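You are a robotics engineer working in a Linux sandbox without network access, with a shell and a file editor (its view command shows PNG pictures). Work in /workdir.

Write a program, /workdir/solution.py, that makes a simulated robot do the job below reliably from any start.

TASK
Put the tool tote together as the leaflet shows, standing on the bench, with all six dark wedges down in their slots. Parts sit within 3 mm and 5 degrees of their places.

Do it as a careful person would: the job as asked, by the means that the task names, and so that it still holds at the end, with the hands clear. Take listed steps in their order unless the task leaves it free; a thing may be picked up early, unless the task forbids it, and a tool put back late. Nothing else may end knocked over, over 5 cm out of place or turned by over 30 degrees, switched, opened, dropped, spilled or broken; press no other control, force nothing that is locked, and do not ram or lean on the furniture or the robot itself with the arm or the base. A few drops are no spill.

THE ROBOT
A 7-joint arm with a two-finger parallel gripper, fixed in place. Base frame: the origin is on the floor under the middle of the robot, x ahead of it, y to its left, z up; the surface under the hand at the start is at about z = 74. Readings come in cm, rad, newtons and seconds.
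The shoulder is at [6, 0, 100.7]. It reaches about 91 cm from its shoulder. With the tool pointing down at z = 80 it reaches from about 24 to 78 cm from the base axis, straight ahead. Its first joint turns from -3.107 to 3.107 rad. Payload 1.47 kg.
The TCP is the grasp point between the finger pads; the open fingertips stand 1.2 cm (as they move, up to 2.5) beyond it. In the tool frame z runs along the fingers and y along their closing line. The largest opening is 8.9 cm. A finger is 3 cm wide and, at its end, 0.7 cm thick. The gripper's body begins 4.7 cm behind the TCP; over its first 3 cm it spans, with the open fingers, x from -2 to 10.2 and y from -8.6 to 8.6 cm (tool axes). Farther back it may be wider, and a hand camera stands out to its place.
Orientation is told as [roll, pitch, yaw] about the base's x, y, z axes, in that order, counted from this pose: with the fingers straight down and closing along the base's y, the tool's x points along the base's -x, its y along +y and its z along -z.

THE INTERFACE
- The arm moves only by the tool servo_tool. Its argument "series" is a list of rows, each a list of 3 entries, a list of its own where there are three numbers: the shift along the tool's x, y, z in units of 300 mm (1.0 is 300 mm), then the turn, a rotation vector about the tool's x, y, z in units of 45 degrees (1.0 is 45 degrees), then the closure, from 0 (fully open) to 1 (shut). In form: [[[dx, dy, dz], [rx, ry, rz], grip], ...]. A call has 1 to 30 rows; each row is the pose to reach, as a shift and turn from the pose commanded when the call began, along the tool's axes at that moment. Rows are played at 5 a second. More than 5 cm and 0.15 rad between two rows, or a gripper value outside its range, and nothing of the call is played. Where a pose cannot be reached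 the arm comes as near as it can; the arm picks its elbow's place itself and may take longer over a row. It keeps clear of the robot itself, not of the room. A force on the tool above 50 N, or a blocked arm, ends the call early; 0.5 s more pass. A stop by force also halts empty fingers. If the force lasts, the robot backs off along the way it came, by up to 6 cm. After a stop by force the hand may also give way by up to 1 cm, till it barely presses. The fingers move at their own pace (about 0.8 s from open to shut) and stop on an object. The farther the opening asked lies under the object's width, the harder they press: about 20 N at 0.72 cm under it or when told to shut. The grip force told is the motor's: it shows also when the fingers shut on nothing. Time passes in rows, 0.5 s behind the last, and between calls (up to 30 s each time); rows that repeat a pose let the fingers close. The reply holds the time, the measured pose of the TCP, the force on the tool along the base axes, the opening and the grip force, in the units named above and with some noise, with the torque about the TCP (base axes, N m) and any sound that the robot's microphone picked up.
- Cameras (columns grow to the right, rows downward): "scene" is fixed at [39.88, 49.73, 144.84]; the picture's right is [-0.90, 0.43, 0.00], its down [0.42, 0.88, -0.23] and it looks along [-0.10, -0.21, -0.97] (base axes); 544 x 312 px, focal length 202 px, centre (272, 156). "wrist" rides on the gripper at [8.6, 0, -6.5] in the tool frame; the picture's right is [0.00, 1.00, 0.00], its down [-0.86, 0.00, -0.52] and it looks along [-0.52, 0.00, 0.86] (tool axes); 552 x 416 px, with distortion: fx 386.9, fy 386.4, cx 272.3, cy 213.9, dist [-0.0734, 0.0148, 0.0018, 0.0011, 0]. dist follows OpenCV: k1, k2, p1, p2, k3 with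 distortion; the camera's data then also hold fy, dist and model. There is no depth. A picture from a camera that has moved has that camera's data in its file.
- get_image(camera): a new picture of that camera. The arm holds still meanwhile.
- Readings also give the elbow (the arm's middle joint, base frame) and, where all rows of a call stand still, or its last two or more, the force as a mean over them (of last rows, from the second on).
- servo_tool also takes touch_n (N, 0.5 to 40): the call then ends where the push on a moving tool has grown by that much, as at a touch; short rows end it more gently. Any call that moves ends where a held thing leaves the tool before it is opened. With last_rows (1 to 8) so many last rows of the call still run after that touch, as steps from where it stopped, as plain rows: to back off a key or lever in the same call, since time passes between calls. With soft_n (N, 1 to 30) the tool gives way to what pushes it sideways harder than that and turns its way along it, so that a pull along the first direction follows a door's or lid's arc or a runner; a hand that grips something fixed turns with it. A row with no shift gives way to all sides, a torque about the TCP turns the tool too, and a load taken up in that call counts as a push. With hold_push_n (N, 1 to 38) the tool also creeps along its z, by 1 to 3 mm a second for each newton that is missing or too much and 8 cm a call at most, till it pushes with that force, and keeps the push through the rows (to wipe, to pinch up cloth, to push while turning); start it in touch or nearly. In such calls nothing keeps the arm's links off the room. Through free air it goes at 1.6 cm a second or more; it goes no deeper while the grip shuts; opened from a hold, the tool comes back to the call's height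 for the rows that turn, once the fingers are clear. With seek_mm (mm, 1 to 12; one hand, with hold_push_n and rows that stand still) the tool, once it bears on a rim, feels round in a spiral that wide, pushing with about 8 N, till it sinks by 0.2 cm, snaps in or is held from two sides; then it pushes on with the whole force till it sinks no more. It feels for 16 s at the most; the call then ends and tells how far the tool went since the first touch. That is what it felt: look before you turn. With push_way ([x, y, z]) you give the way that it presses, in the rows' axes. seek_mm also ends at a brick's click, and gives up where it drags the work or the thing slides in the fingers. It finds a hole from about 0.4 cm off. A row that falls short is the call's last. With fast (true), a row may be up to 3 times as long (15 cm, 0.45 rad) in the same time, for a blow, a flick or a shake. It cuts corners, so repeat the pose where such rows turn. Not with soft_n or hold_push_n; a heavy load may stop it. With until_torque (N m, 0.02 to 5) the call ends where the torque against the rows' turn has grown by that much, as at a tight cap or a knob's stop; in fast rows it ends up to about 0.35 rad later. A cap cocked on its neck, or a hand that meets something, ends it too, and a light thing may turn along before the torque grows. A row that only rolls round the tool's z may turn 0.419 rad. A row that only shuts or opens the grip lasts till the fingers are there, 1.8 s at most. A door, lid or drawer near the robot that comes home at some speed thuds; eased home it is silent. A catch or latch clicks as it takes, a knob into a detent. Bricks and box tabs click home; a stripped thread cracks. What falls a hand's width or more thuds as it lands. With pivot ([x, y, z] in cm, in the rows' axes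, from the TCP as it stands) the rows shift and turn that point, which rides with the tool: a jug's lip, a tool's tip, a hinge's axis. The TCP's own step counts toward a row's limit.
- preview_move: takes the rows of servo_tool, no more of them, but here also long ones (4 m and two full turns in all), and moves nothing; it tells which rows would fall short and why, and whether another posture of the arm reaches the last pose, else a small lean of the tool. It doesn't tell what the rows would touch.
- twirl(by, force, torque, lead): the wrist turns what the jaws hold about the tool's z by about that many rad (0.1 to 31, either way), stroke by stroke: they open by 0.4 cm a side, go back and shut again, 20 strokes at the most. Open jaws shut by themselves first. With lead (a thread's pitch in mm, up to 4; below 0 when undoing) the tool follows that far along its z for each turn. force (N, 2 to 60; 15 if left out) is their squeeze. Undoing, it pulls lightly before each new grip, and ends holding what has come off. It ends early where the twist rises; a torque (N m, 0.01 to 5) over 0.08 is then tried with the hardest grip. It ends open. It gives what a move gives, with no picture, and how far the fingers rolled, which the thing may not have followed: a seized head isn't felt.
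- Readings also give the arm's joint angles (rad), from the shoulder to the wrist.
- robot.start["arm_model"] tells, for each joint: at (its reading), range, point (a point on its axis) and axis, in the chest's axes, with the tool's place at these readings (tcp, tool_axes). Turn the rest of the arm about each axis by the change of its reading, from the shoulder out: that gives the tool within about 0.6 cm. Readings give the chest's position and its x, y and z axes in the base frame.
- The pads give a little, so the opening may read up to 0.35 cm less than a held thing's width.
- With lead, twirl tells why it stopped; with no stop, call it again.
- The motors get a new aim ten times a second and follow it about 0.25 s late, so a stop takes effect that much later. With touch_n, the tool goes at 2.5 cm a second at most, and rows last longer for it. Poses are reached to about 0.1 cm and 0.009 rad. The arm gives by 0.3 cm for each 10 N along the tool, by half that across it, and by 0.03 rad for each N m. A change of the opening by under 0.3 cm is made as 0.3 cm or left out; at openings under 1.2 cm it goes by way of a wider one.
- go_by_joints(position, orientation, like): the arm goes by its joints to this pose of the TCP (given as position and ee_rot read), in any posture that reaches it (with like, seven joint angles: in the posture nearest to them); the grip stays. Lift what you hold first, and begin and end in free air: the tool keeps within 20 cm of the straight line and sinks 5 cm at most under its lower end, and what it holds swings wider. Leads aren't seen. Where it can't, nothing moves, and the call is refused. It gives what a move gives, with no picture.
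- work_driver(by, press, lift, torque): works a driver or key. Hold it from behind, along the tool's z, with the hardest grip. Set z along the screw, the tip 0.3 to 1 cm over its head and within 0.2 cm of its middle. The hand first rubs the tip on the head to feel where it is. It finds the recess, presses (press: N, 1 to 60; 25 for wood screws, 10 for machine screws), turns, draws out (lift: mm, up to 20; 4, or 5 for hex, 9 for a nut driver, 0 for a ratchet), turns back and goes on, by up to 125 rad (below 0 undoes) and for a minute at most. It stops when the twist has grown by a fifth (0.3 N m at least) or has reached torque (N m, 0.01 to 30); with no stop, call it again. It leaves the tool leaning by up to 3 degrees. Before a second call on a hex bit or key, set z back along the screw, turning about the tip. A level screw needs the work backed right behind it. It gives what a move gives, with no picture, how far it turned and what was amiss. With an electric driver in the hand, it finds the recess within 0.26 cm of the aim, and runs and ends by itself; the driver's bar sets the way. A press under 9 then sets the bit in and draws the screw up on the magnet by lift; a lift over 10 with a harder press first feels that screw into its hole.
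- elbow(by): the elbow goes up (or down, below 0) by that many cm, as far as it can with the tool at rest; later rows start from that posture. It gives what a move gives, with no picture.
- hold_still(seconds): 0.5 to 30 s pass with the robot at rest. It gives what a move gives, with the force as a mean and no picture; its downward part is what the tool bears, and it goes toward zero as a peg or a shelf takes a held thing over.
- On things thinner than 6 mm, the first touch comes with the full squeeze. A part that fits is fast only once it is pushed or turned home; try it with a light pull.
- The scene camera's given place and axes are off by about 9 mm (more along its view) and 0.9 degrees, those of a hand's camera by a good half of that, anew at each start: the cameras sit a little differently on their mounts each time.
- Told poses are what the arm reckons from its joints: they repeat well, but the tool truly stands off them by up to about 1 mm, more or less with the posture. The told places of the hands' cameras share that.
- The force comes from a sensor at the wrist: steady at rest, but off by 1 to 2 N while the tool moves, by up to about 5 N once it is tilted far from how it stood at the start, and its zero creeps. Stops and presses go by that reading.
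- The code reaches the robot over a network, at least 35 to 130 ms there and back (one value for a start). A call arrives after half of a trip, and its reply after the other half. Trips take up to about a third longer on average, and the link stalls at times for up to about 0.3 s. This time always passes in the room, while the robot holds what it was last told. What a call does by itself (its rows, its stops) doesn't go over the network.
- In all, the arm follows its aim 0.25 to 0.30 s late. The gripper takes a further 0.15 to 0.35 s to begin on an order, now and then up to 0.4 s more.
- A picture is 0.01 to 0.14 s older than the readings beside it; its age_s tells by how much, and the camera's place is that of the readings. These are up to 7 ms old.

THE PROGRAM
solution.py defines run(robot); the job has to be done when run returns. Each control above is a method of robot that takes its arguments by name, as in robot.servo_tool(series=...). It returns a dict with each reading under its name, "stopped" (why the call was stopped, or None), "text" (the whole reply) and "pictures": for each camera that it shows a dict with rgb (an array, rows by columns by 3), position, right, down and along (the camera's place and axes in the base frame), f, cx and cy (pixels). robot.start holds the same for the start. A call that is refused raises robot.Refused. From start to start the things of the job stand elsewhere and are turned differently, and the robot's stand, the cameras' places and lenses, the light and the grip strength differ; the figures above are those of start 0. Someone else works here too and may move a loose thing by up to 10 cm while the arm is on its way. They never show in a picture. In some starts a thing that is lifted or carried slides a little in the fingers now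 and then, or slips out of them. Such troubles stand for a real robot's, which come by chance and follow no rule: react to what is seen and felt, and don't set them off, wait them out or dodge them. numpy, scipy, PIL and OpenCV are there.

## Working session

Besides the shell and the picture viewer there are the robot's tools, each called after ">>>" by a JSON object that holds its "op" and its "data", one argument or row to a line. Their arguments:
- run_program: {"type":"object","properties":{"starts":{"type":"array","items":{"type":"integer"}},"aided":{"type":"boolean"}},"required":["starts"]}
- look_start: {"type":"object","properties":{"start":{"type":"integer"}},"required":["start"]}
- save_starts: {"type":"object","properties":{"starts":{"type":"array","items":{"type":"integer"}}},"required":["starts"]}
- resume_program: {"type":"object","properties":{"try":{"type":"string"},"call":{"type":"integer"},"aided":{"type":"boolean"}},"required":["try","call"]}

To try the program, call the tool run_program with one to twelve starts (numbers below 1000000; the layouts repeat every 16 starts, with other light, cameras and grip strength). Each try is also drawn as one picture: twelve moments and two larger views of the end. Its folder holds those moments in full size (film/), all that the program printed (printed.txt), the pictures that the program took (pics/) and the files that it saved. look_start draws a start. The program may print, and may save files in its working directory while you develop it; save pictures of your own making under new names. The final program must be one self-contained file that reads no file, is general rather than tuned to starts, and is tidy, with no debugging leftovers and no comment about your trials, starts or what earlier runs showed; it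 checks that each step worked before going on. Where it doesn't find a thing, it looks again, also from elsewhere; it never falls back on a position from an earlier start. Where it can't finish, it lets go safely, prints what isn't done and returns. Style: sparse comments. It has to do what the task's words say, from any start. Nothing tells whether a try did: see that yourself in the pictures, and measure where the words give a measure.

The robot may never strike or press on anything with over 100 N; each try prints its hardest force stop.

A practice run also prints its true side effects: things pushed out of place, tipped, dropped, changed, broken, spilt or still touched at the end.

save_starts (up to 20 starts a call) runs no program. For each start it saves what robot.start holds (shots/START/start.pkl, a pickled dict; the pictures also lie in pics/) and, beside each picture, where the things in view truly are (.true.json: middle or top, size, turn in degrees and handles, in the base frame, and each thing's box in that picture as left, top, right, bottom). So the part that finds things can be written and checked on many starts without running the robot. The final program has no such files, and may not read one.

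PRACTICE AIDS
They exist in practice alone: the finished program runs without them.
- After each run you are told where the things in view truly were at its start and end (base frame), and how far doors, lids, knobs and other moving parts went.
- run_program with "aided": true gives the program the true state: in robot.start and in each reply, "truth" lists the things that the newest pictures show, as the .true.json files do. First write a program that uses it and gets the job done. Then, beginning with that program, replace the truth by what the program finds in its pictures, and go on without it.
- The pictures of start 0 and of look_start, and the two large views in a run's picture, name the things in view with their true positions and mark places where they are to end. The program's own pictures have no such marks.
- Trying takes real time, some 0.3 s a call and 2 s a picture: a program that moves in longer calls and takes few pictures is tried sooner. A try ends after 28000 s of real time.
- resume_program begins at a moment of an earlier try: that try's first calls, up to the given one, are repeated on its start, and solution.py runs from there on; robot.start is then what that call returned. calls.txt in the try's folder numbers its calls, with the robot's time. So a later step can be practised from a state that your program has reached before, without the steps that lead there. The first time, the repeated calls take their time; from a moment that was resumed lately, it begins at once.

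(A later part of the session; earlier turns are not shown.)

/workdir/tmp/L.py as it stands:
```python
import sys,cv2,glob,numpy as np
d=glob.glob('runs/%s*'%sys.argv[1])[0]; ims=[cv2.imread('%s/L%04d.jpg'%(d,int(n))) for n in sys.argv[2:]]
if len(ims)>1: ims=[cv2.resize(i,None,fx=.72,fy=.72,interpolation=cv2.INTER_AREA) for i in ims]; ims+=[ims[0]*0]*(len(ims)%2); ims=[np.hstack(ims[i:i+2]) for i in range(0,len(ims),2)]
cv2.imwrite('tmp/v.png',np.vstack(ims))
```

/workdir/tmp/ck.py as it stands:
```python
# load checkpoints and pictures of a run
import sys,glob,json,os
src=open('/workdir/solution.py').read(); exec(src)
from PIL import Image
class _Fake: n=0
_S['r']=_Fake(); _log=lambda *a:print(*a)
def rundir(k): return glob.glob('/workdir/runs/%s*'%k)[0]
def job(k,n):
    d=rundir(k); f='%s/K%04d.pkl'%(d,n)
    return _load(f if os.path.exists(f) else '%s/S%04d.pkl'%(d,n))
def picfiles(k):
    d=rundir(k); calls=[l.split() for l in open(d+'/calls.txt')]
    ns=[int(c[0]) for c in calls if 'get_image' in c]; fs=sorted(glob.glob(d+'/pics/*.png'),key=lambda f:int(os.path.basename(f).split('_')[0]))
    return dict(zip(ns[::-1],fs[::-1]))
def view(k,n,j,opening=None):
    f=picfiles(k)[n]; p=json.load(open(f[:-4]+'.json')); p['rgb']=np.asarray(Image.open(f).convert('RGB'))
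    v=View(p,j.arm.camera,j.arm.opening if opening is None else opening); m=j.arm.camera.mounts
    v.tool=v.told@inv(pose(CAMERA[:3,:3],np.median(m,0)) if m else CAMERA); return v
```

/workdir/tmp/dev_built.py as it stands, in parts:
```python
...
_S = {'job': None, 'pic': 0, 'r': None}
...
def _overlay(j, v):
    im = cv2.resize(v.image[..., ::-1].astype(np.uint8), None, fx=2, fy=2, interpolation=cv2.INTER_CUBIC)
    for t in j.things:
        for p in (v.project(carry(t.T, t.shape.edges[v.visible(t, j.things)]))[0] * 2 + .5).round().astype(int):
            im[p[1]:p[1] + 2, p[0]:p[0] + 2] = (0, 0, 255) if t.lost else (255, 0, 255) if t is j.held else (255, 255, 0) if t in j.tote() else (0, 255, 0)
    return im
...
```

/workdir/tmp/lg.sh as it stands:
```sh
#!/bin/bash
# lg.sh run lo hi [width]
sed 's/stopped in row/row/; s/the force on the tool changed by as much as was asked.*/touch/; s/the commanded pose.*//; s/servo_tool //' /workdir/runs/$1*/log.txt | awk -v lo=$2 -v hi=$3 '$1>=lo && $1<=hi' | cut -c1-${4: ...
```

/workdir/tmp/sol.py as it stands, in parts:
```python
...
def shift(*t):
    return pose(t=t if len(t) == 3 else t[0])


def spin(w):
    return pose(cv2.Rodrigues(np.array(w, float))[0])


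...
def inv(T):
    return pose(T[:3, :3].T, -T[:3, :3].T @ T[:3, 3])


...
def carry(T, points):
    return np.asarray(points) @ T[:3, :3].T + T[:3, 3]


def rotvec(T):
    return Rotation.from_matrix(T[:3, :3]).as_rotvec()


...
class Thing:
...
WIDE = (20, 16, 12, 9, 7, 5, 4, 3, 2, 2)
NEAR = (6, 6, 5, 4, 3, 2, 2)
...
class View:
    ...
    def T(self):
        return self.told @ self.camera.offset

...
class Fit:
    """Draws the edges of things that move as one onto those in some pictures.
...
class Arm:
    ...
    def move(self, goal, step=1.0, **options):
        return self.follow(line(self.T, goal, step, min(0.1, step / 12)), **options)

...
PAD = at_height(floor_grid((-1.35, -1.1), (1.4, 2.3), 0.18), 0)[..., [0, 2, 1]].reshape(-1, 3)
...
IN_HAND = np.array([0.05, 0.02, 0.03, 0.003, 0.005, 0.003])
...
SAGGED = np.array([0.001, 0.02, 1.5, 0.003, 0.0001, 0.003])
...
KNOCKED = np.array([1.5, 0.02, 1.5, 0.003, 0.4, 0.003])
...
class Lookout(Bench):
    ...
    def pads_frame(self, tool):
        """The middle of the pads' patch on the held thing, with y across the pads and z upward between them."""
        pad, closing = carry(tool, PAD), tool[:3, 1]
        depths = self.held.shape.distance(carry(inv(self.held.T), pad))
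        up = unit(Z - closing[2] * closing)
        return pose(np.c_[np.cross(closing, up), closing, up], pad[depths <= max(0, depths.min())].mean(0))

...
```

```bash
cd /workdir; bash tmp/lg.sh 050_start337 715 793 200 | grep -v -E "force" | tail -32; export OMP_NUM_THREADS=1; ls runs/050_start337/L07[6-9]*
```

```text
 728 look held 0.82/80 d[0.02, 0.01, 0.02] r[0.0, -0.008, -0.001] left 3.54 miss [[-0.0, -0.4, 0.3]] rot [0.002, -0.003, -0.003] tote 0.74/500 [55.36, 32.29, 73.88] [0.0, 0.001] 
 731   stir
 739   threaded 2.59 [[-0.1, 0.1, -0.4], [0.2, 0.8, -0.4], [0.5, 0.8, -0.5]] [0.6, 0.1, 0.3, 0.2, -0.3, -0.0, 0.4, 0.6, 0.2, 0.2, 1.1, -0.5, -0.2, -0.0, -0.0, -0.4, 0.1, -0.2, -0.5]
 742 look  bar left 2.56 tote 0.81/578 [55.42, 32.31, 73.84] [-0.0, -0.0] 
 742   lengthwise 4.33 0.43 0.44
 742   lengthwise 0.35 0.92 0.93
 742 check False False [-2.61, -0.01, -0.0] [-0.0, -0.0, -0.0]
 742 == next handle bar done 10 clock 1487.4 cpu 225
 742 push 2.58
 746 look  bar left 2.53 tote 0.70/175 [55.36, 32.24, 73.87] [0.0, 0.0] 
 746 check False False [-2.59, -0.01, 0.0] [-0.0, 0.0, -0.0]
 749 look  bar left 0.28 tote 0.78/287 [55.37, 32.25, 73.87] [0.0, 0.0] 
 749   lengthwise -0.3 0.42 0.61
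 749 check False False [-0.39, -0.0, 0.0] [0.0, 0.0, -0.002]
 752 look  bar left 0.00 tote 0.79/294 [55.37, 32.25, 73.87] [0.0, -0.0] 
 752 check True False [-0.07, 0.0, 0.0] [-0.0, -0.0, -0.002]
 753 == next wedge done 11 clock 1522.1 cpu 234
 753 take wedge [26.0, 41.0, 76.0] G [1.2, 0.0, 4.35] tilt 0.0 w 2.4 goal 0.7
 757 look  tote 0.00/0 [55.37, 32.25, 73.88] [0.0, 0.0] 
 760 look held 0.83/120 d[0.06, 0.01, 0.04] r[-0.001, -0.002, 0.001] tote 0.00/0 [55.37, 32.25, 73.88] [0.0, 0.0] 
 760   opening 2.39
 760   route low 40 1 top 17.5
 764 look held 0.12/120 d[0.06, 0.01, 0.04] r[-0.001, -0.002, 0.001] left 4.62 miss [[19.3, -0.3, 0.0]] rot [0.001, -0.0, 0.033] tote 0.80/343 [55.42, 32.32, 73.87] [-0.0, 0.0] 
 764   route short 0 1 top 17.0
 766 look held 0.10/120 d[0.06, 0.01, 0.04] r[-0.001, -0.002, 0.001] left 4.16 miss [[15.3, -0.1, 0.0]] rot [0.002, 0.0, -0.006] tote 0.81/395 [55.41, 32.32, 73.86] [-0.0, 0.0] 
 766 align 2.2 0
 768 look held 0.10/122 d[0.06, 0.01, 0.04] r[-0.001, -0.002, 0.001] left 3.78 miss [[-3.3, -1.7, 0.0]] rot [-0.01, 0.006, -0.009] tote 0.80/430 [55.37, 32.36, 73.88] [-0.0, 0.001] 
 770 look held 0.11/120 d[0.06, 0.01, 0.04] r[-0.001, -0.002, 0.001] left 3.64 miss [[-2.1, -0.2, 0.0]] rot [0.006, -0.004, 0.003] tote 0.78/380 [55.35, 32.43, 73.89] [-0.0, 0.001] 
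 772 look held 0.07/115 d[0.06, 0.01, 0.04] r[-0.001, -0.002, 0.001] left 3.57 miss [[-0.9, -0.1, 0.0]] rot [-0.002, -0.008, 0.003] tote 0.80/434 [55.36, 32.43, 73.89] [0.0, 0.001] 
 791   creep True steps 18 of 1.77 F [15.3, 15.5, 16.0, 15.8, 14.7, 13.2, 12.4, 11.3, 11.1, 11.4, 11.0, 11.3, 12.7, 12.4, 14.2, 15.4, 16.8, 16.5, 17.8]
 792 look held 0.11/91 d[0.06, 0.01, 0.04] r[-0.001, -0.002, 0.001] left 1.99 miss [[-5.2, -1.0, 0.0]] rot [-0.009, -0.01, 0.009] tote 0.81/449 [55.14, 32.78, 73.93] [0.045, 0.046] 
 793   ! row 2: touch
runs/050_start337/L0760.jpg
runs/050_start337/L0764.jpg
runs/050_start337/L0766.jpg
runs/050_start337/L0768.jpg
runs/050_start337/L0770.jpg
runs/050_start337/L0772.jpg
runs/050_start337/L0792.jpg
```

```bash
cd /workdir; export OMP_NUM_THREADS=1; python3 tmp/L.py 050_start337 760 764 768 792; cat > tmp/heldlow.py <<'E'
import glob,re
for f in sorted(glob.glob('/workdir/runs/0[345]*/log.txt')):
    if f.split('/')[3][:3]<'036': continue
    L=open(f).read().split('\n'); shape=None; seq=[]
    def flush():
        if shape=='wedge' and seq and min(s for n,s,c in seq)<0.36: print(f.split('/')[3],' '.join('%s:%.2f/%d'%x for x in seq)[:150],'|',res)
    res=''
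    for l in L:
        w=l.split()
        if len(w)<3: continue
        if w[1]=='take': flush(); shape=w[2]; seq=[]; res=''
        elif w[1]=='look' and w[2]=='held':
            s,c=w[3].split('/'); seq.append((w[0],float(s),int(c)))
        elif w[1]=='check' and not res: res=' '.join(w[2:4])
        elif w[1]=='set_down' and not res: res='setdown'
        elif w[1]=='TROUBLE' and not res: res=' '.join(w[2:])
    flush()
E
python3 tmp/heldlow.py | cut -c1-220
```

```text
040_start280 333:0.87/49 339:0.82/49 341:0.86/48 343:0.46/23 351:0.25/20 | True False
040_start284 160:0.76/58 163:0.73/46 165:0.60/47 167:0.51/59 176:0.33/51 | True False
040_start287 301:0.73/64 305:0.81/62 307:0.79/63 309:0.42/17 318:0.35/20 | True False
040_start289 236:0.73/62 239:0.58/62 241:0.56/61 243:0.17/66 245:0.28/44 254:0.31/39 | True False
040_start289 268:0.71/73 271:0.77/72 273:0.77/72 275:0.33/67 284:0.38/64 | True False
040_start289 331:0.76/68 336:0.55/68 338:0.53/62 340:0.37/38 348:0.31/38 | True False
041_start292 257:0.71/50 261:0.68/50 263:0.66/57 265:0.49/57 274:0.28/46 | True False
041_start292 348:0.88/43 352:0.80/57 354:0.90/57 356:0.43/31 358:0.27/17 367:0.64/22 | True False
041_start296 189:0.75/54 192:0.76/53 194:0.75/53 196:0.35/53 198:0.36/59 207:0.36/50 | True False
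041_start296 252:0.75/59 255:0.74/53 257:0.55/55 259:0.27/23 261:0.32/25 270:0.29/20 | True False
041_start296 284:0.81/53 289:0.79/59 291:0.82/59 293:0.36/59 301:0.32/51 | True False
041_start297 293:0.36/72 297:0.36/71 299:0.26/71 301:0.31/71 303:0.27/71 312:0.27/66 | True False
041_start298 1211:0.00/12 1216:0.00/12 | 
041_start300 174:0.82/57 177:0.53/50 179:0.59/57 181:0.46/24 190:0.18/19 | True False
041_start300 205:0.81/50 209:0.81/57 211:0.87/50 213:0.42/28 215:0.36/24 224:0.35/23 | True False
041_start300 274:0.88/26 278:0.70/50 280:0.59/50 282:0.48/31 290:0.26/22 | True False
041_start301 266:0.86/72 269:0.87/65 271:0.85/72 273:0.47/72 275:0.27/59 284:0.30/59 | True False
041_start301 299:0.84/72 303:0.63/55 305:0.59/56 307:0.39/23 316:0.29/44 | True False
041_start302 106:0.11/57 112:0.13/77 | 
041_start303 255:0.79/80 259:0.68/87 261:0.73/87 263:0.45/60 265:0.43/60 274:0.31/66 | True False
044_start298 923:0.14/12 | 
044_start298 963:0.81/13 968:0.22/13 | 
045_start274 1936:0.00/0 | 
045_start274 2823:0.42/77 2849:0.49/70 2874:0.39/70 2899:0.40/76 2931:0.30/72 | False False
045_start274 3382:0.39/84 3409:0.41/77 3434:0.39/77 3459:0.25/77 3484:0.29/77 3516:0.26/72 | False False
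045_start274 5053:0.34/70 5079:0.50/83 5104:0.40/83 5129:0.41/83 5154:0.43/77 5186:0.33/74 | True False
045_start304 730:0.87/112 734:0.16/118 736:0.16/118 738:0.13/108 740:0.17/99 742:0.20/99 744:0.20/98 754:0.14/94 757:0.14/93 765:0.12/87 768:0.16/92 776:0.13/86 77 | False True
045_start305 252:0.82/49 255:0.76/49 257:0.69/49 259:0.57/49 266:0.35/43 | True False
045_start307 278:0.76/52 281:0.76/46 283:0.72/46 285:0.22/46 295:0.68/36 | True False
045_start309 386:0.81/71 390:0.76/78 392:0.61/78 394:0.35/53 402:0.34/49 | True False
045_start309 478:0.84/86 482:0.82/86 484:0.85/79 486:0.60/86 488:0.61/60 496:0.68/52 499:0.35/52 500:0.33/52 502:0.37/59 506:0.36/52 | the tote has moved
045_start312 246:0.84/57 249:0.88/50 251:0.90/50 253:0.22/24 255:0.25/24 264:0.23/19 | True False
045_start312 278:0.88/31 281:0.73/57 283:0.67/50 285:0.53/24 293:0.29/44 | True False
047_start324 74:0.35/47 78:0.72/46 | 
047_start324 184:0.23/53 188:0.30/41 | 
047_start324 271:0.72/49 274:0.71/43 276:0.66/50 278:0.23/25 280:0.12/20 282:0.26/19 284:0.16/14 286:0.25/25 292:0.34/25 | True False
047_start324 347:0.13/33 348:0.12/33 350:0.22/50 352:0.29/52 354:0.20/49 356:0.23/49 358:0.22/44 360:0.22/49 362:0.26/55 364:0.24/55 370:0.78/40 373:0.57/29 375:0. | True False
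047_start324 399:0.38/50 403:0.36/55 405:0.37/56 407:0.38/25 409:0.73/17 411:0.37/25 413:0.39/25 415:0.34/20 417:0.33/25 419:0.39/20 425:0.37/17 | True False
047_start324 447:0.43/49 451:0.33/50 453:0.35/44 455:0.28/19 457:0.32/20 459:0.24/25 461:0.23/25 463:0.21/25 469:0.28/21 | True False
048_start1061 270:0.73/67 274:0.56/67 276:0.62/62 278:0.34/68 286:0.39/64 | True False
048_start332 214:0.69/55 217:0.58/55 219:0.62/53 221:0.32/26 223:0.49/32 232:0.44/23 | True False
048_start332 312:0.79/30 316:0.75/57 318:0.68/57 320:0.20/24 322:0.43/57 331:0.46/48 | True False
048_start334 273:0.81/72 276:0.74/72 278:0.78/72 280:0.31/78 289:0.35/70 | True False
048_start334 304:0.82/73 307:0.45/73 309:0.54/79 311:0.43/53 318:0.35/48 | True False
048_start334 333:0.76/73 338:0.30/66 340:0.21/66 342:0.19/72 351:0.26/67 | True False
048_start335 221:0.84/46 225:0.85/46 227:0.77/46 229:0.33/40 238:0.37/40 | True False
050_start336 198:0.78/62 201:0.78/60 203:0.77/60 205:0.33/32 214:0.47/22 | True False
050_start337 760:0.83/120 764:0.12/120 766:0.10/120 768:0.10/122 770:0.11/120 772:0.07/115 792:0.11/91 | False True
050_start340 305:0.82/59 309:0.83/51 311:0.69/52 313:0.37/52 322:0.23/49 | True False
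050_start340 338:0.78/58 344:0.76/58 346:0.83/51 348:0.56/24 356:0.31/19 | True False
```

View /workdir/tmp/v.png

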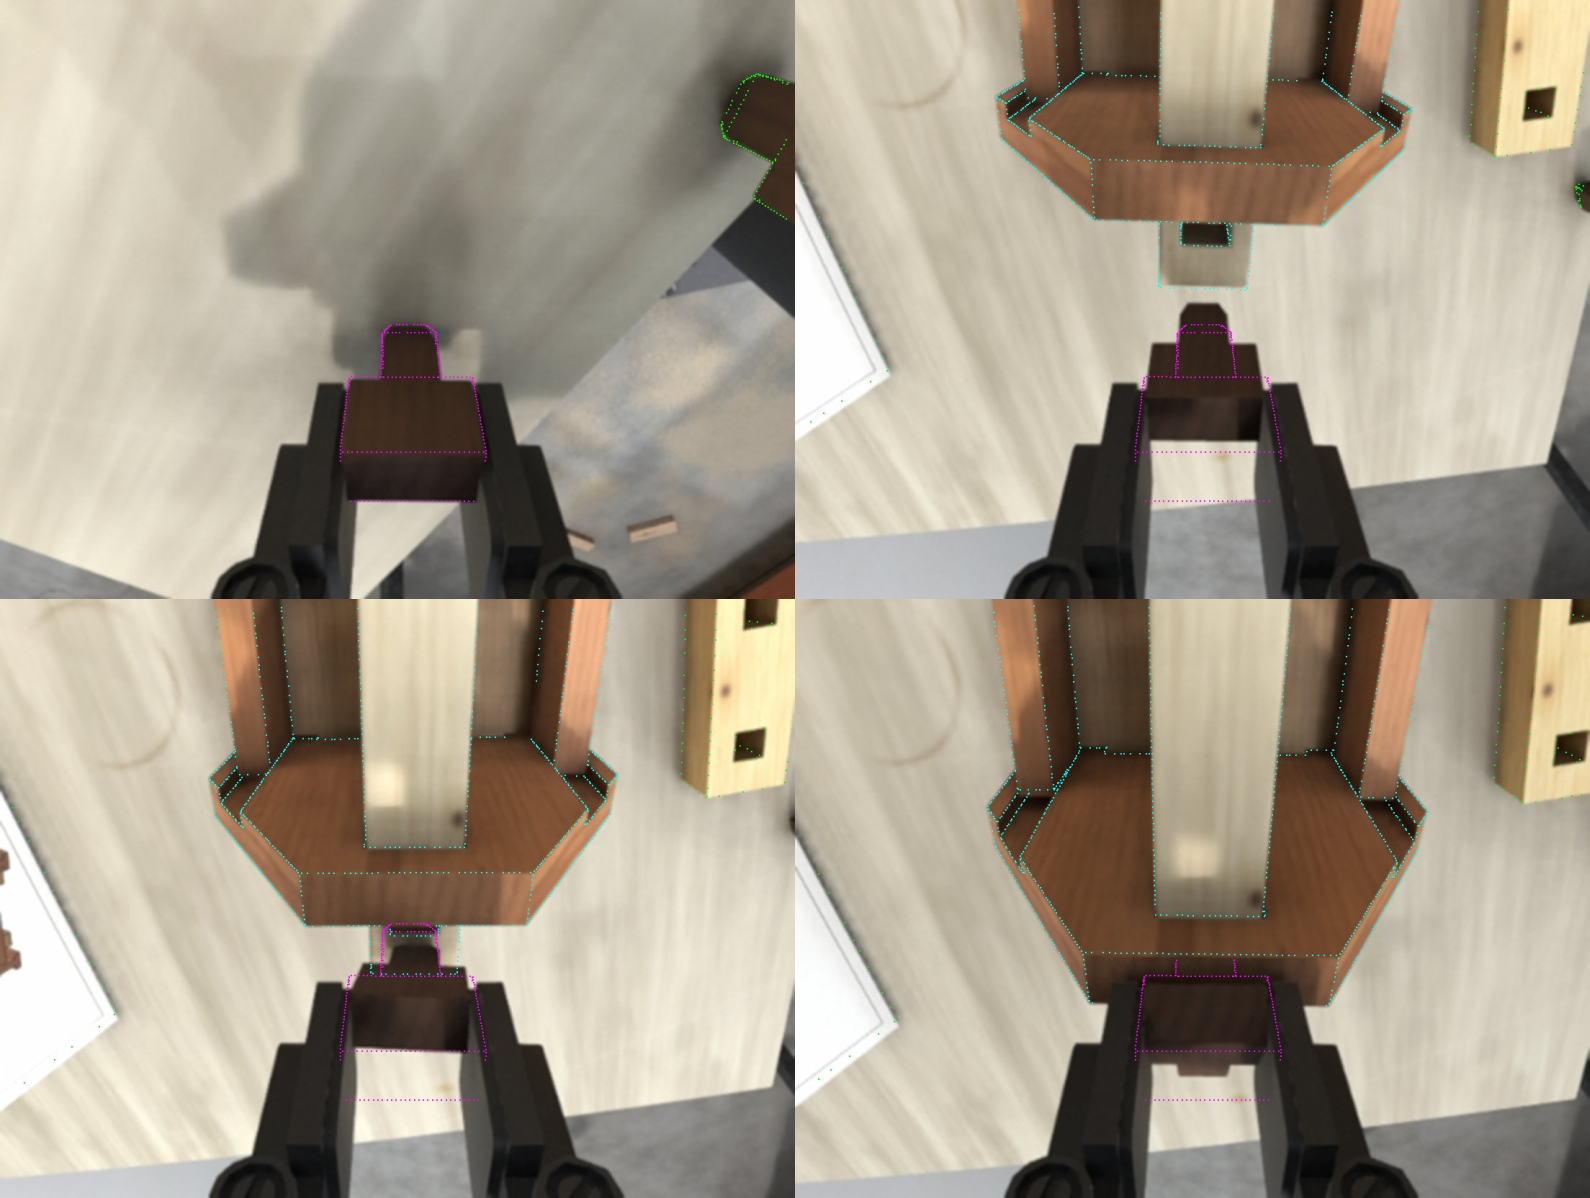

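```bash
cd /workdir; cat > tmp/t3.py <<'E'
exec(open('/workdir/tmp/ck.py').read())
ims=[]
for run,k,n in (('050_start337',760,764),('045_start304',730,734)):
    j=job(run,k); _S['job']=j
    if not hasattr(j.arm.camera,'mounts'): j.arm.camera.mounts=[]
    v=view(run,n,j,2.4); thing=j.held; others=[o for o in j.things if o is not thing]
    thing.T=v.tool@j.first_hold; pads=j.pads_frame(v.tool)
    lever=carry(inv(pads),thing.middle)[0]; bite=carry(inv(pads),thing.corners)[:,2].max()-carry(inv(pads)@v.tool,PAD)[:,2].min()
    print(run,'lever',lever.round(2),'bite',bite.round(2))
    def fitted(spread,spans,move): return Fit([Thing(thing.shape,pads@move@inv(pads)@thing.T)],[v],others,spread,pads,spans)
    best=None
    for name,spread,spans,turns in (('sag',np.maximum(SAGGED,IN_HAND),WIDE[3:],(0,)),('knock',KNOCKED,WIDE[2:],(0,-.25,.25))):
        for sag in np.arange(0,2.8,0.45):
            for t in turns:
                f=fitted(spread,spans,shift(-sag*Z)@spin(t*Y)); d=inv(pads)@f.T@inv(thing.T)@pads
                if f.score>0.4: print(' ',name,round(sag,2),t,'score %.2f/%d merit %.0f'%(f.score,f.count,f.merit),d[:3,3].round(2),rotvec(d).round(2))
                if best is None or f.merit>best.merit: best=f
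    thing.T=best.T; ims.append(_overlay(j,v)[300:,300:800])
cv2.imwrite('/workdir/tmp/v.png',np.hstack(ims))
E
export OMP_NUM_THREADS=1; python3 tmp/t3.py; grep -n "^WIDE\|^NEAR\|WIDE, NEAR\|NEAR, WIDE" src/*.py
```

```text
050_start337 lever -0.18 bite 1.95
  sag 1.35 0 score 0.46/84 merit 24 [ 0.03 -0.02 -1.52] [-0. -0.  0.]
  sag 1.8 0 score 0.45/85 merit 21 [ 0.03 -0.02 -1.51] [-0. -0.  0.]
  knock 0.45 0 score 0.58/83 merit 45 [ 0.69  0.02 -1.66] [ 0.    0.08 -0.  ]
  knock 0.45 -0.25 score 0.91/80 merit 128 [ 0.65  0.02 -2.13] [ 0.   -0.03 -0.  ]
  knock 0.45 0.25 score 0.89/79 merit 125 [ 0.67  0.02 -2.15] [ 0.   -0.01  0.  ]
  knock 0.9 0 score 0.88/80 merit 124 [ 0.67  0.02 -2.15] [ 0.   -0.01 -0.  ]
  knock 0.9 -0.25 score 0.90/79 merit 127 [ 0.66  0.02 -2.15] [ 0.   -0.02 -0.  ]
  knock 0.9 0.25 score 0.88/80 merit 124 [ 0.67  0.02 -2.15] [ 0.   -0.01  0.  ]
  knock 1.35 0 score 0.88/80 merit 124 [ 0.67  0.02 -2.16] [ 0.   -0.01 -0.  ]
  knock 1.35 -0.25 score 0.89/80 merit 125 [ 0.67  0.02 -2.16] [ 0.   -0.01 -0.  ]
  knock 1.35 0.25 score 0.90/79 merit 126 [ 0.66  0.02 -2.15] [ 0.   -0.02  0.  ]
  knock 1.8 0 score 0.88/80 merit 124 [ 0.67  0.02 -2.16] [ 0.   -0.01 -0.  ]
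  knock 1.8 -0.25 score 0.88/80 merit 124 [ 0.67  0.02 -2.16] [ 0.   -0.01 -0.  ]
  knock 1.8 0.25 score 0.89/79 merit 127 [ 0.66  0.02 -2.15] [ 0.   -0.02  0.  ]
045_start304 lever -0.15 bite 2.07
  knock 0.45 -0.25 score 0.50/76 merit 27 [ 0.37 -0.   -1.34] [-0.   -0.14  0.  ]
  knock 0.45 0.25 score 0.48/76 merit 26 [ 0.39 -0.   -1.32] [-0.   -0.12 -0.  ]
  knock 0.9 0 score 0.90/86 merit 106 [ 0.47 -0.   -1.97] [-0.   -0.18  0.  ]
  knock 0.9 -0.25 score 0.88/86 merit 103 [ 0.47 -0.   -1.98] [-0.   -0.18  0.  ]
  knock 0.9 0.25 score 0.90/86 merit 109 [ 0.47 -0.   -1.97] [-0.   -0.18  0.  ]
  knock 1.35 0 score 0.90/86 merit 108 [ 0.47 -0.   -1.97] [-0.   -0.18  0.  ]
  knock 1.35 -0.25 score 0.87/86 merit 102 [ 0.47 -0.   -1.98] [-0.   -0.17  0.  ]
  knock 1.35 0.25 score 0.89/86 merit 106 [ 0.47 -0.   -1.97] [-0.   -0.18  0.  ]
  knock 1.8 0 score 0.91/86 merit 108 [ 0.47 -0.   -1.97] [-0.   -0.18  0.  ]
  knock 1.8 -0.25 score 0.87/86 merit 102 [ 0.47 -0.   -1.98] [-0.   -0.17  0.  ]
  knock 2.25 0 score 0.41/83 merit 18 [ 0.44 -0.   -2.22] [-0.    0.42  0.  ]
src/20_vision.py:18:WIDE = (20, 16, 12, 9, 7, 5, 4, 3, 2, 2)
src/20_vision.py:19:NEAR = (6, 6, 5, 4, 3, 2, 2)
```

View /workdir/tmp/v.png

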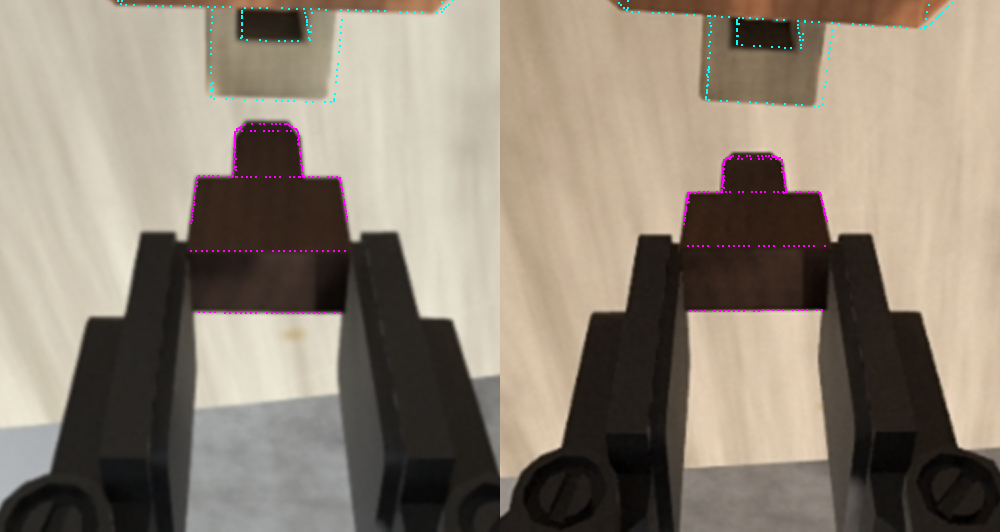

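```bash
cd /workdir; cat > tmp/t4.py <<'E'
exec(open('/workdir/tmp/ck.py').read())
for f in sorted(glob.glob('/workdir/runs/0[45]*/log.txt')):
    run=f.split('/')[3]
    if run[:3] in('042','043','044','049') or '274' in run or run=='047_start324': continue
    shape=None; prev=None
    for l in open(f):
        w=l.split()
        if len(w)<3: continue
        if w[1]=='take': shape=w[2]; prev=None
        elif w[1]=='look' and w[2]=='held' and shape=='wedge':
            s,c=w[3].split('/'); n=int(w[0])
            if float(s)<0.36 and prev:
                try:
                    j=job(run,n); _S['job']=j
                    if not hasattr(j.arm.camera,'mounts'): j.arm.camera.mounts=[]
                    v=view(run,n,j,2.4)
                except Exception as e: print(run,n,'err',e); continue
                thing=j.held; others=[o for o in j.things if o is not thing]
                thing.T=v.tool@j.first_hold; pads=j.pads_frame(v.tool)
                bite=carry(inv(pads),thing.corners)[:,2].max()-carry(inv(pads)@v.tool,PAD)[:,2].min()
                def fitted(spread,spans,move=np.eye(4)): return Fit([Thing(thing.shape,pads@move@inv(pads)@thing.T)],[v],others,spread,pads,spans)
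                first=fitted(IN_HAND,NEAR)
                ks=[fitted(KNOCKED,WIDE[2:],shift(-sag*Z)@spin(t*Y)) for sag in np.arange(0,min(bite,3.6),1.2) for t in (0,-.25,.25)]
                b=max(ks,key=lambda f:f.score); d=inv(pads)@b.T@inv(thing.T)@pads
                print(run,n,'first %.2f/%d'%(first.score,first.count),'knock %.2f/%d merit %.0f'%(b.score,b.count,b.merit),d[[0,2],3].round(2),rotvec(d)[1].round(2))
            prev=n
E
export OMP_NUM_THREADS=1; python3 tmp/t4.py | cut -c1-120
```

```text
040_start280 351 first 0.27/20 knock 0.55/65 merit 29 [-1.02  0.23] -0.27
040_start284 176 first 0.32/51 knock 0.31/60 merit 21 [-0.36  0.28] 0.12
040_start287 318 first 0.35/19 knock 0.44/15 merit 20 [-0.29  0.16] -0.08
040_start289 243 first 0.21/67 knock 0.27/74 merit 11 [0.   0.07] 0.03
040_start289 245 first 0.27/68 knock 0.27/60 merit 8 [-0.84  0.31] -0.2
040_start289 254 first 0.32/64 knock 0.33/62 merit 15 [-0.33  0.28] 0.13
040_start289 275 first 0.35/68 knock 0.41/49 merit 23 [ 0.52 -0.25] 0.06
040_start289 348 first 0.29/38 knock 0.50/64 merit 24 [-1.77  0.6 ] -0.38
041_start292 274 first 0.30/46 knock 0.30/63 merit 11 [ 0.18 -0.19] -0.22
041_start292 358 first 0.47/31 knock 0.45/30 merit 27 [ 0.2  -0.08] 0.04
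041_start296 196 first 0.34/53 knock 0.38/35 merit 20 [ 0.42 -0.18] 0.06
041_start296 259 first 0.22/29 knock 0.29/29 merit 15 [-0.46  0.28] -0.02
041_start296 261 first 0.30/53 knock 0.29/27 merit 14 [-0.19  0.15] 0.0
041_start296 270 first 0.02/15 knock 0.25/66 merit 16 [-0.77  0.57] 0.14
041_start296 301 first 0.29/49 knock 0.28/62 merit 15 [-0.14  0.21] 0.21
041_start297 299 first 0.23/71 knock 0.48/63 merit 20 [-0.5   0.27] -0.42
041_start297 301 first 0.26/71 knock 0.45/69 merit 26 [-0.55  0.69] -0.0
041_start297 303 first 0.23/71 knock 0.44/70 merit 24 [-0.69  0.43] -0.13
041_start297 312 first 0.24/66 knock 0.42/70 merit 19 [-0.83  0.56] -0.17
041_start298 1216 first 0.45/119 knock 0.58/100 merit 95 [0.38 0.02] -0.03
041_start300 190 first 0.18/20 knock 0.35/69 merit 15 [-0.94  0.22] -0.3
041_start300 224 first 0.36/20 knock 0.32/25 merit 7 [ 0.17 -1.43] 0.24
041_start300 290 first 0.22/22 knock 0.30/67 merit 10 [-1.39 -0.58] -0.51
041_start301 275 first 0.33/66 knock 0.33/66 merit 21 [-0.05  0.03] 0.01
041_start301 284 first 0.30/43 knock 0.47/43 merit 26 [-0.96  0.46] -0.19
041_start301 316 first 0.30/44 knock 0.36/62 merit 15 [-0.56  0.19] 0.0
041_start302 112 first 0.14/78 knock 0.86/80 merit 96 [ 0.61 -0.04] 0.0
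041_start303 274 first 0.32/77 knock 0.40/47 merit 21 [-1.05  0.58] -0.22
045_start304 734 first 0.16/118 knock 0.90/86 merit 108 [ 0.47 -1.97] -0.18
045_start304 736 first 0.17/120 knock 0.88/86 merit 106 [ 0.47 -1.98] -0.18
045_start304 738 first 0.17/110 knock 0.84/54 merit 92 [ 0.57 -1.38] -0.68
045_start304 740 first 0.16/99 knock 0.46/63 merit 20 [ 0.64 -1.87] -0.35
045_start304 742 first 0.22/100 knock 0.84/52 merit 80 [ 0.62 -1.46] -0.68
045_start304 744 first 0.22/99 knock 0.83/50 merit 80 [ 0.63 -1.46] -0.68
045_start304 754 first 0.24/94 knock 0.58/69 merit 52 [ 0.07 -0.81] -0.67
045_start304 757 first 0.19/95 knock 0.50/92 merit 37 [ 0.72 -1.32] -0.86
045_start304 765 first 0.15/88 knock 0.58/72 merit 51 [ 0.05 -0.79] -0.67
045_start304 768 first 0.19/93 knock 0.59/67 merit 57 [ 0.06 -0.8 ] -0.67
045_start304 776 first 0.19/87 knock 0.49/29 merit 8 [ 0.7  -2.21] 0.08
045_start304 779 first 0.17/98 knock 0.56/73 merit 31 [ 0.11 -0.69] -0.78
045_start304 781 first 0.19/99 knock 0.56/68 merit 59 [ 0.05 -0.79] -0.67
045_start304 790 first 0.21/85 knock 0.55/68 merit 27 [ 0.09 -0.75] -0.73
045_start305 266 first 0.35/43 knock 0.34/43 merit 13 [-0.64  0.14] -0.19
045_start307 285 first 0.22/46 knock 0.38/27 merit 23 [ 0.37 -0.16] 0.05
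045_start309 394 first 0.36/53 knock 0.41/83 merit 24 [-0.21  0.16] 0.01
045_start309 402 first 0.35/49 knock 0.47/49 merit 29 [-0.77  0.38] -0.17
045_start309 499 first 0.35/51 knock 0.48/69 merit 22 [ 0.28 -0.36] -0.29
045_start309 500 first 0.33/51 knock 0.72/40 merit 39 [ 0.51 -0.47] -0.2
045_start312 253 first 0.24/24 knock 0.32/31 merit 21 [ 0.2  -0.09] 0.03
045_start312 255 first 0.34/49 knock 0.39/31 merit 25 [ 0.25 -0.11] 0.02
045_start312 264 first 0.23/19 knock 0.55/63 merit 30 [-0.88  0.23] -0.24
045_start312 293 first 0.29/44 knock 0.34/44 merit 16 [ 0.12 -0.12] -0.17
048_start1061 278 first 0.26/62 knock 0.29/63 merit 11 [-0.82  0.32] -0.12
048_start332 221 first 0.23/24 knock 0.45/36 merit 23 [ 0.89 -0.47] 0.11
048_start332 320 first 0.22/24 knock 0.36/31 merit 17 [0.04 0.02] 0.04
048_start334 280 first 0.31/78 knock 0.39/34 merit 9 [ 0.14 -1.31] 0.25
048_start334 289 first 0.35/70 knock 0.50/39 merit 23 [ 0.17 -0.03] -0.02
048_start334 318 first 0.34/48 knock 0.33/48 merit 11 [0.13 0.02] 0.08
048_start334 338 first 0.32/72 knock 0.52/64 merit 24 [-0.49 -0.12] -0.36
048_start334 340 first 0.27/72 knock 0.42/80 merit 29 [ 0.24 -0.32] 0.02
048_start334 342 first 0.23/72 knock 0.37/64 merit 14 [-0.94 -0.44] -0.33
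048_start334 351 first 0.33/67 knock 0.39/69 merit 21 [-0.61  0.2 ] -0.05
048_start335 229 first 0.31/40 knock 0.52/27 merit 35 [ 0.46 -0.22] 0.07
050_start336 205 first 0.37/33 knock 0.55/33 merit 39 [ 0.62 -0.29] 0.1
050_start337 764 first 0.18/130 knock 0.90/79 merit 127 [ 0.66 -2.15] -0.02
050_start337 766 first 0.10/128 knock 0.90/79 merit 115 [ 0.65 -2.14] -0.02
050_start337 768 first 0.17/120 knock 0.42/90 merit 31 [ 0.79 -1.72] -0.32
050_start337 770 first 0.12/119 knock 0.70/89 merit 75 [ 0.87 -1.69] -0.35
050_start337 772 first 0.12/130 knock 0.61/87 merit 60 [ 0.86 -1.62] -0.39
050_start337 792 first 0.18/92 knock 0.43/103 merit 34 [-0.36 -0.31] -0.24
050_start340 322 first 0.26/21 knock 0.49/35 merit 24 [-0.12  0.06] -0.07
050_start340 356 first 0.32/22 knock 0.58/51 merit 25 [-2.11  0.24] -0.59
```

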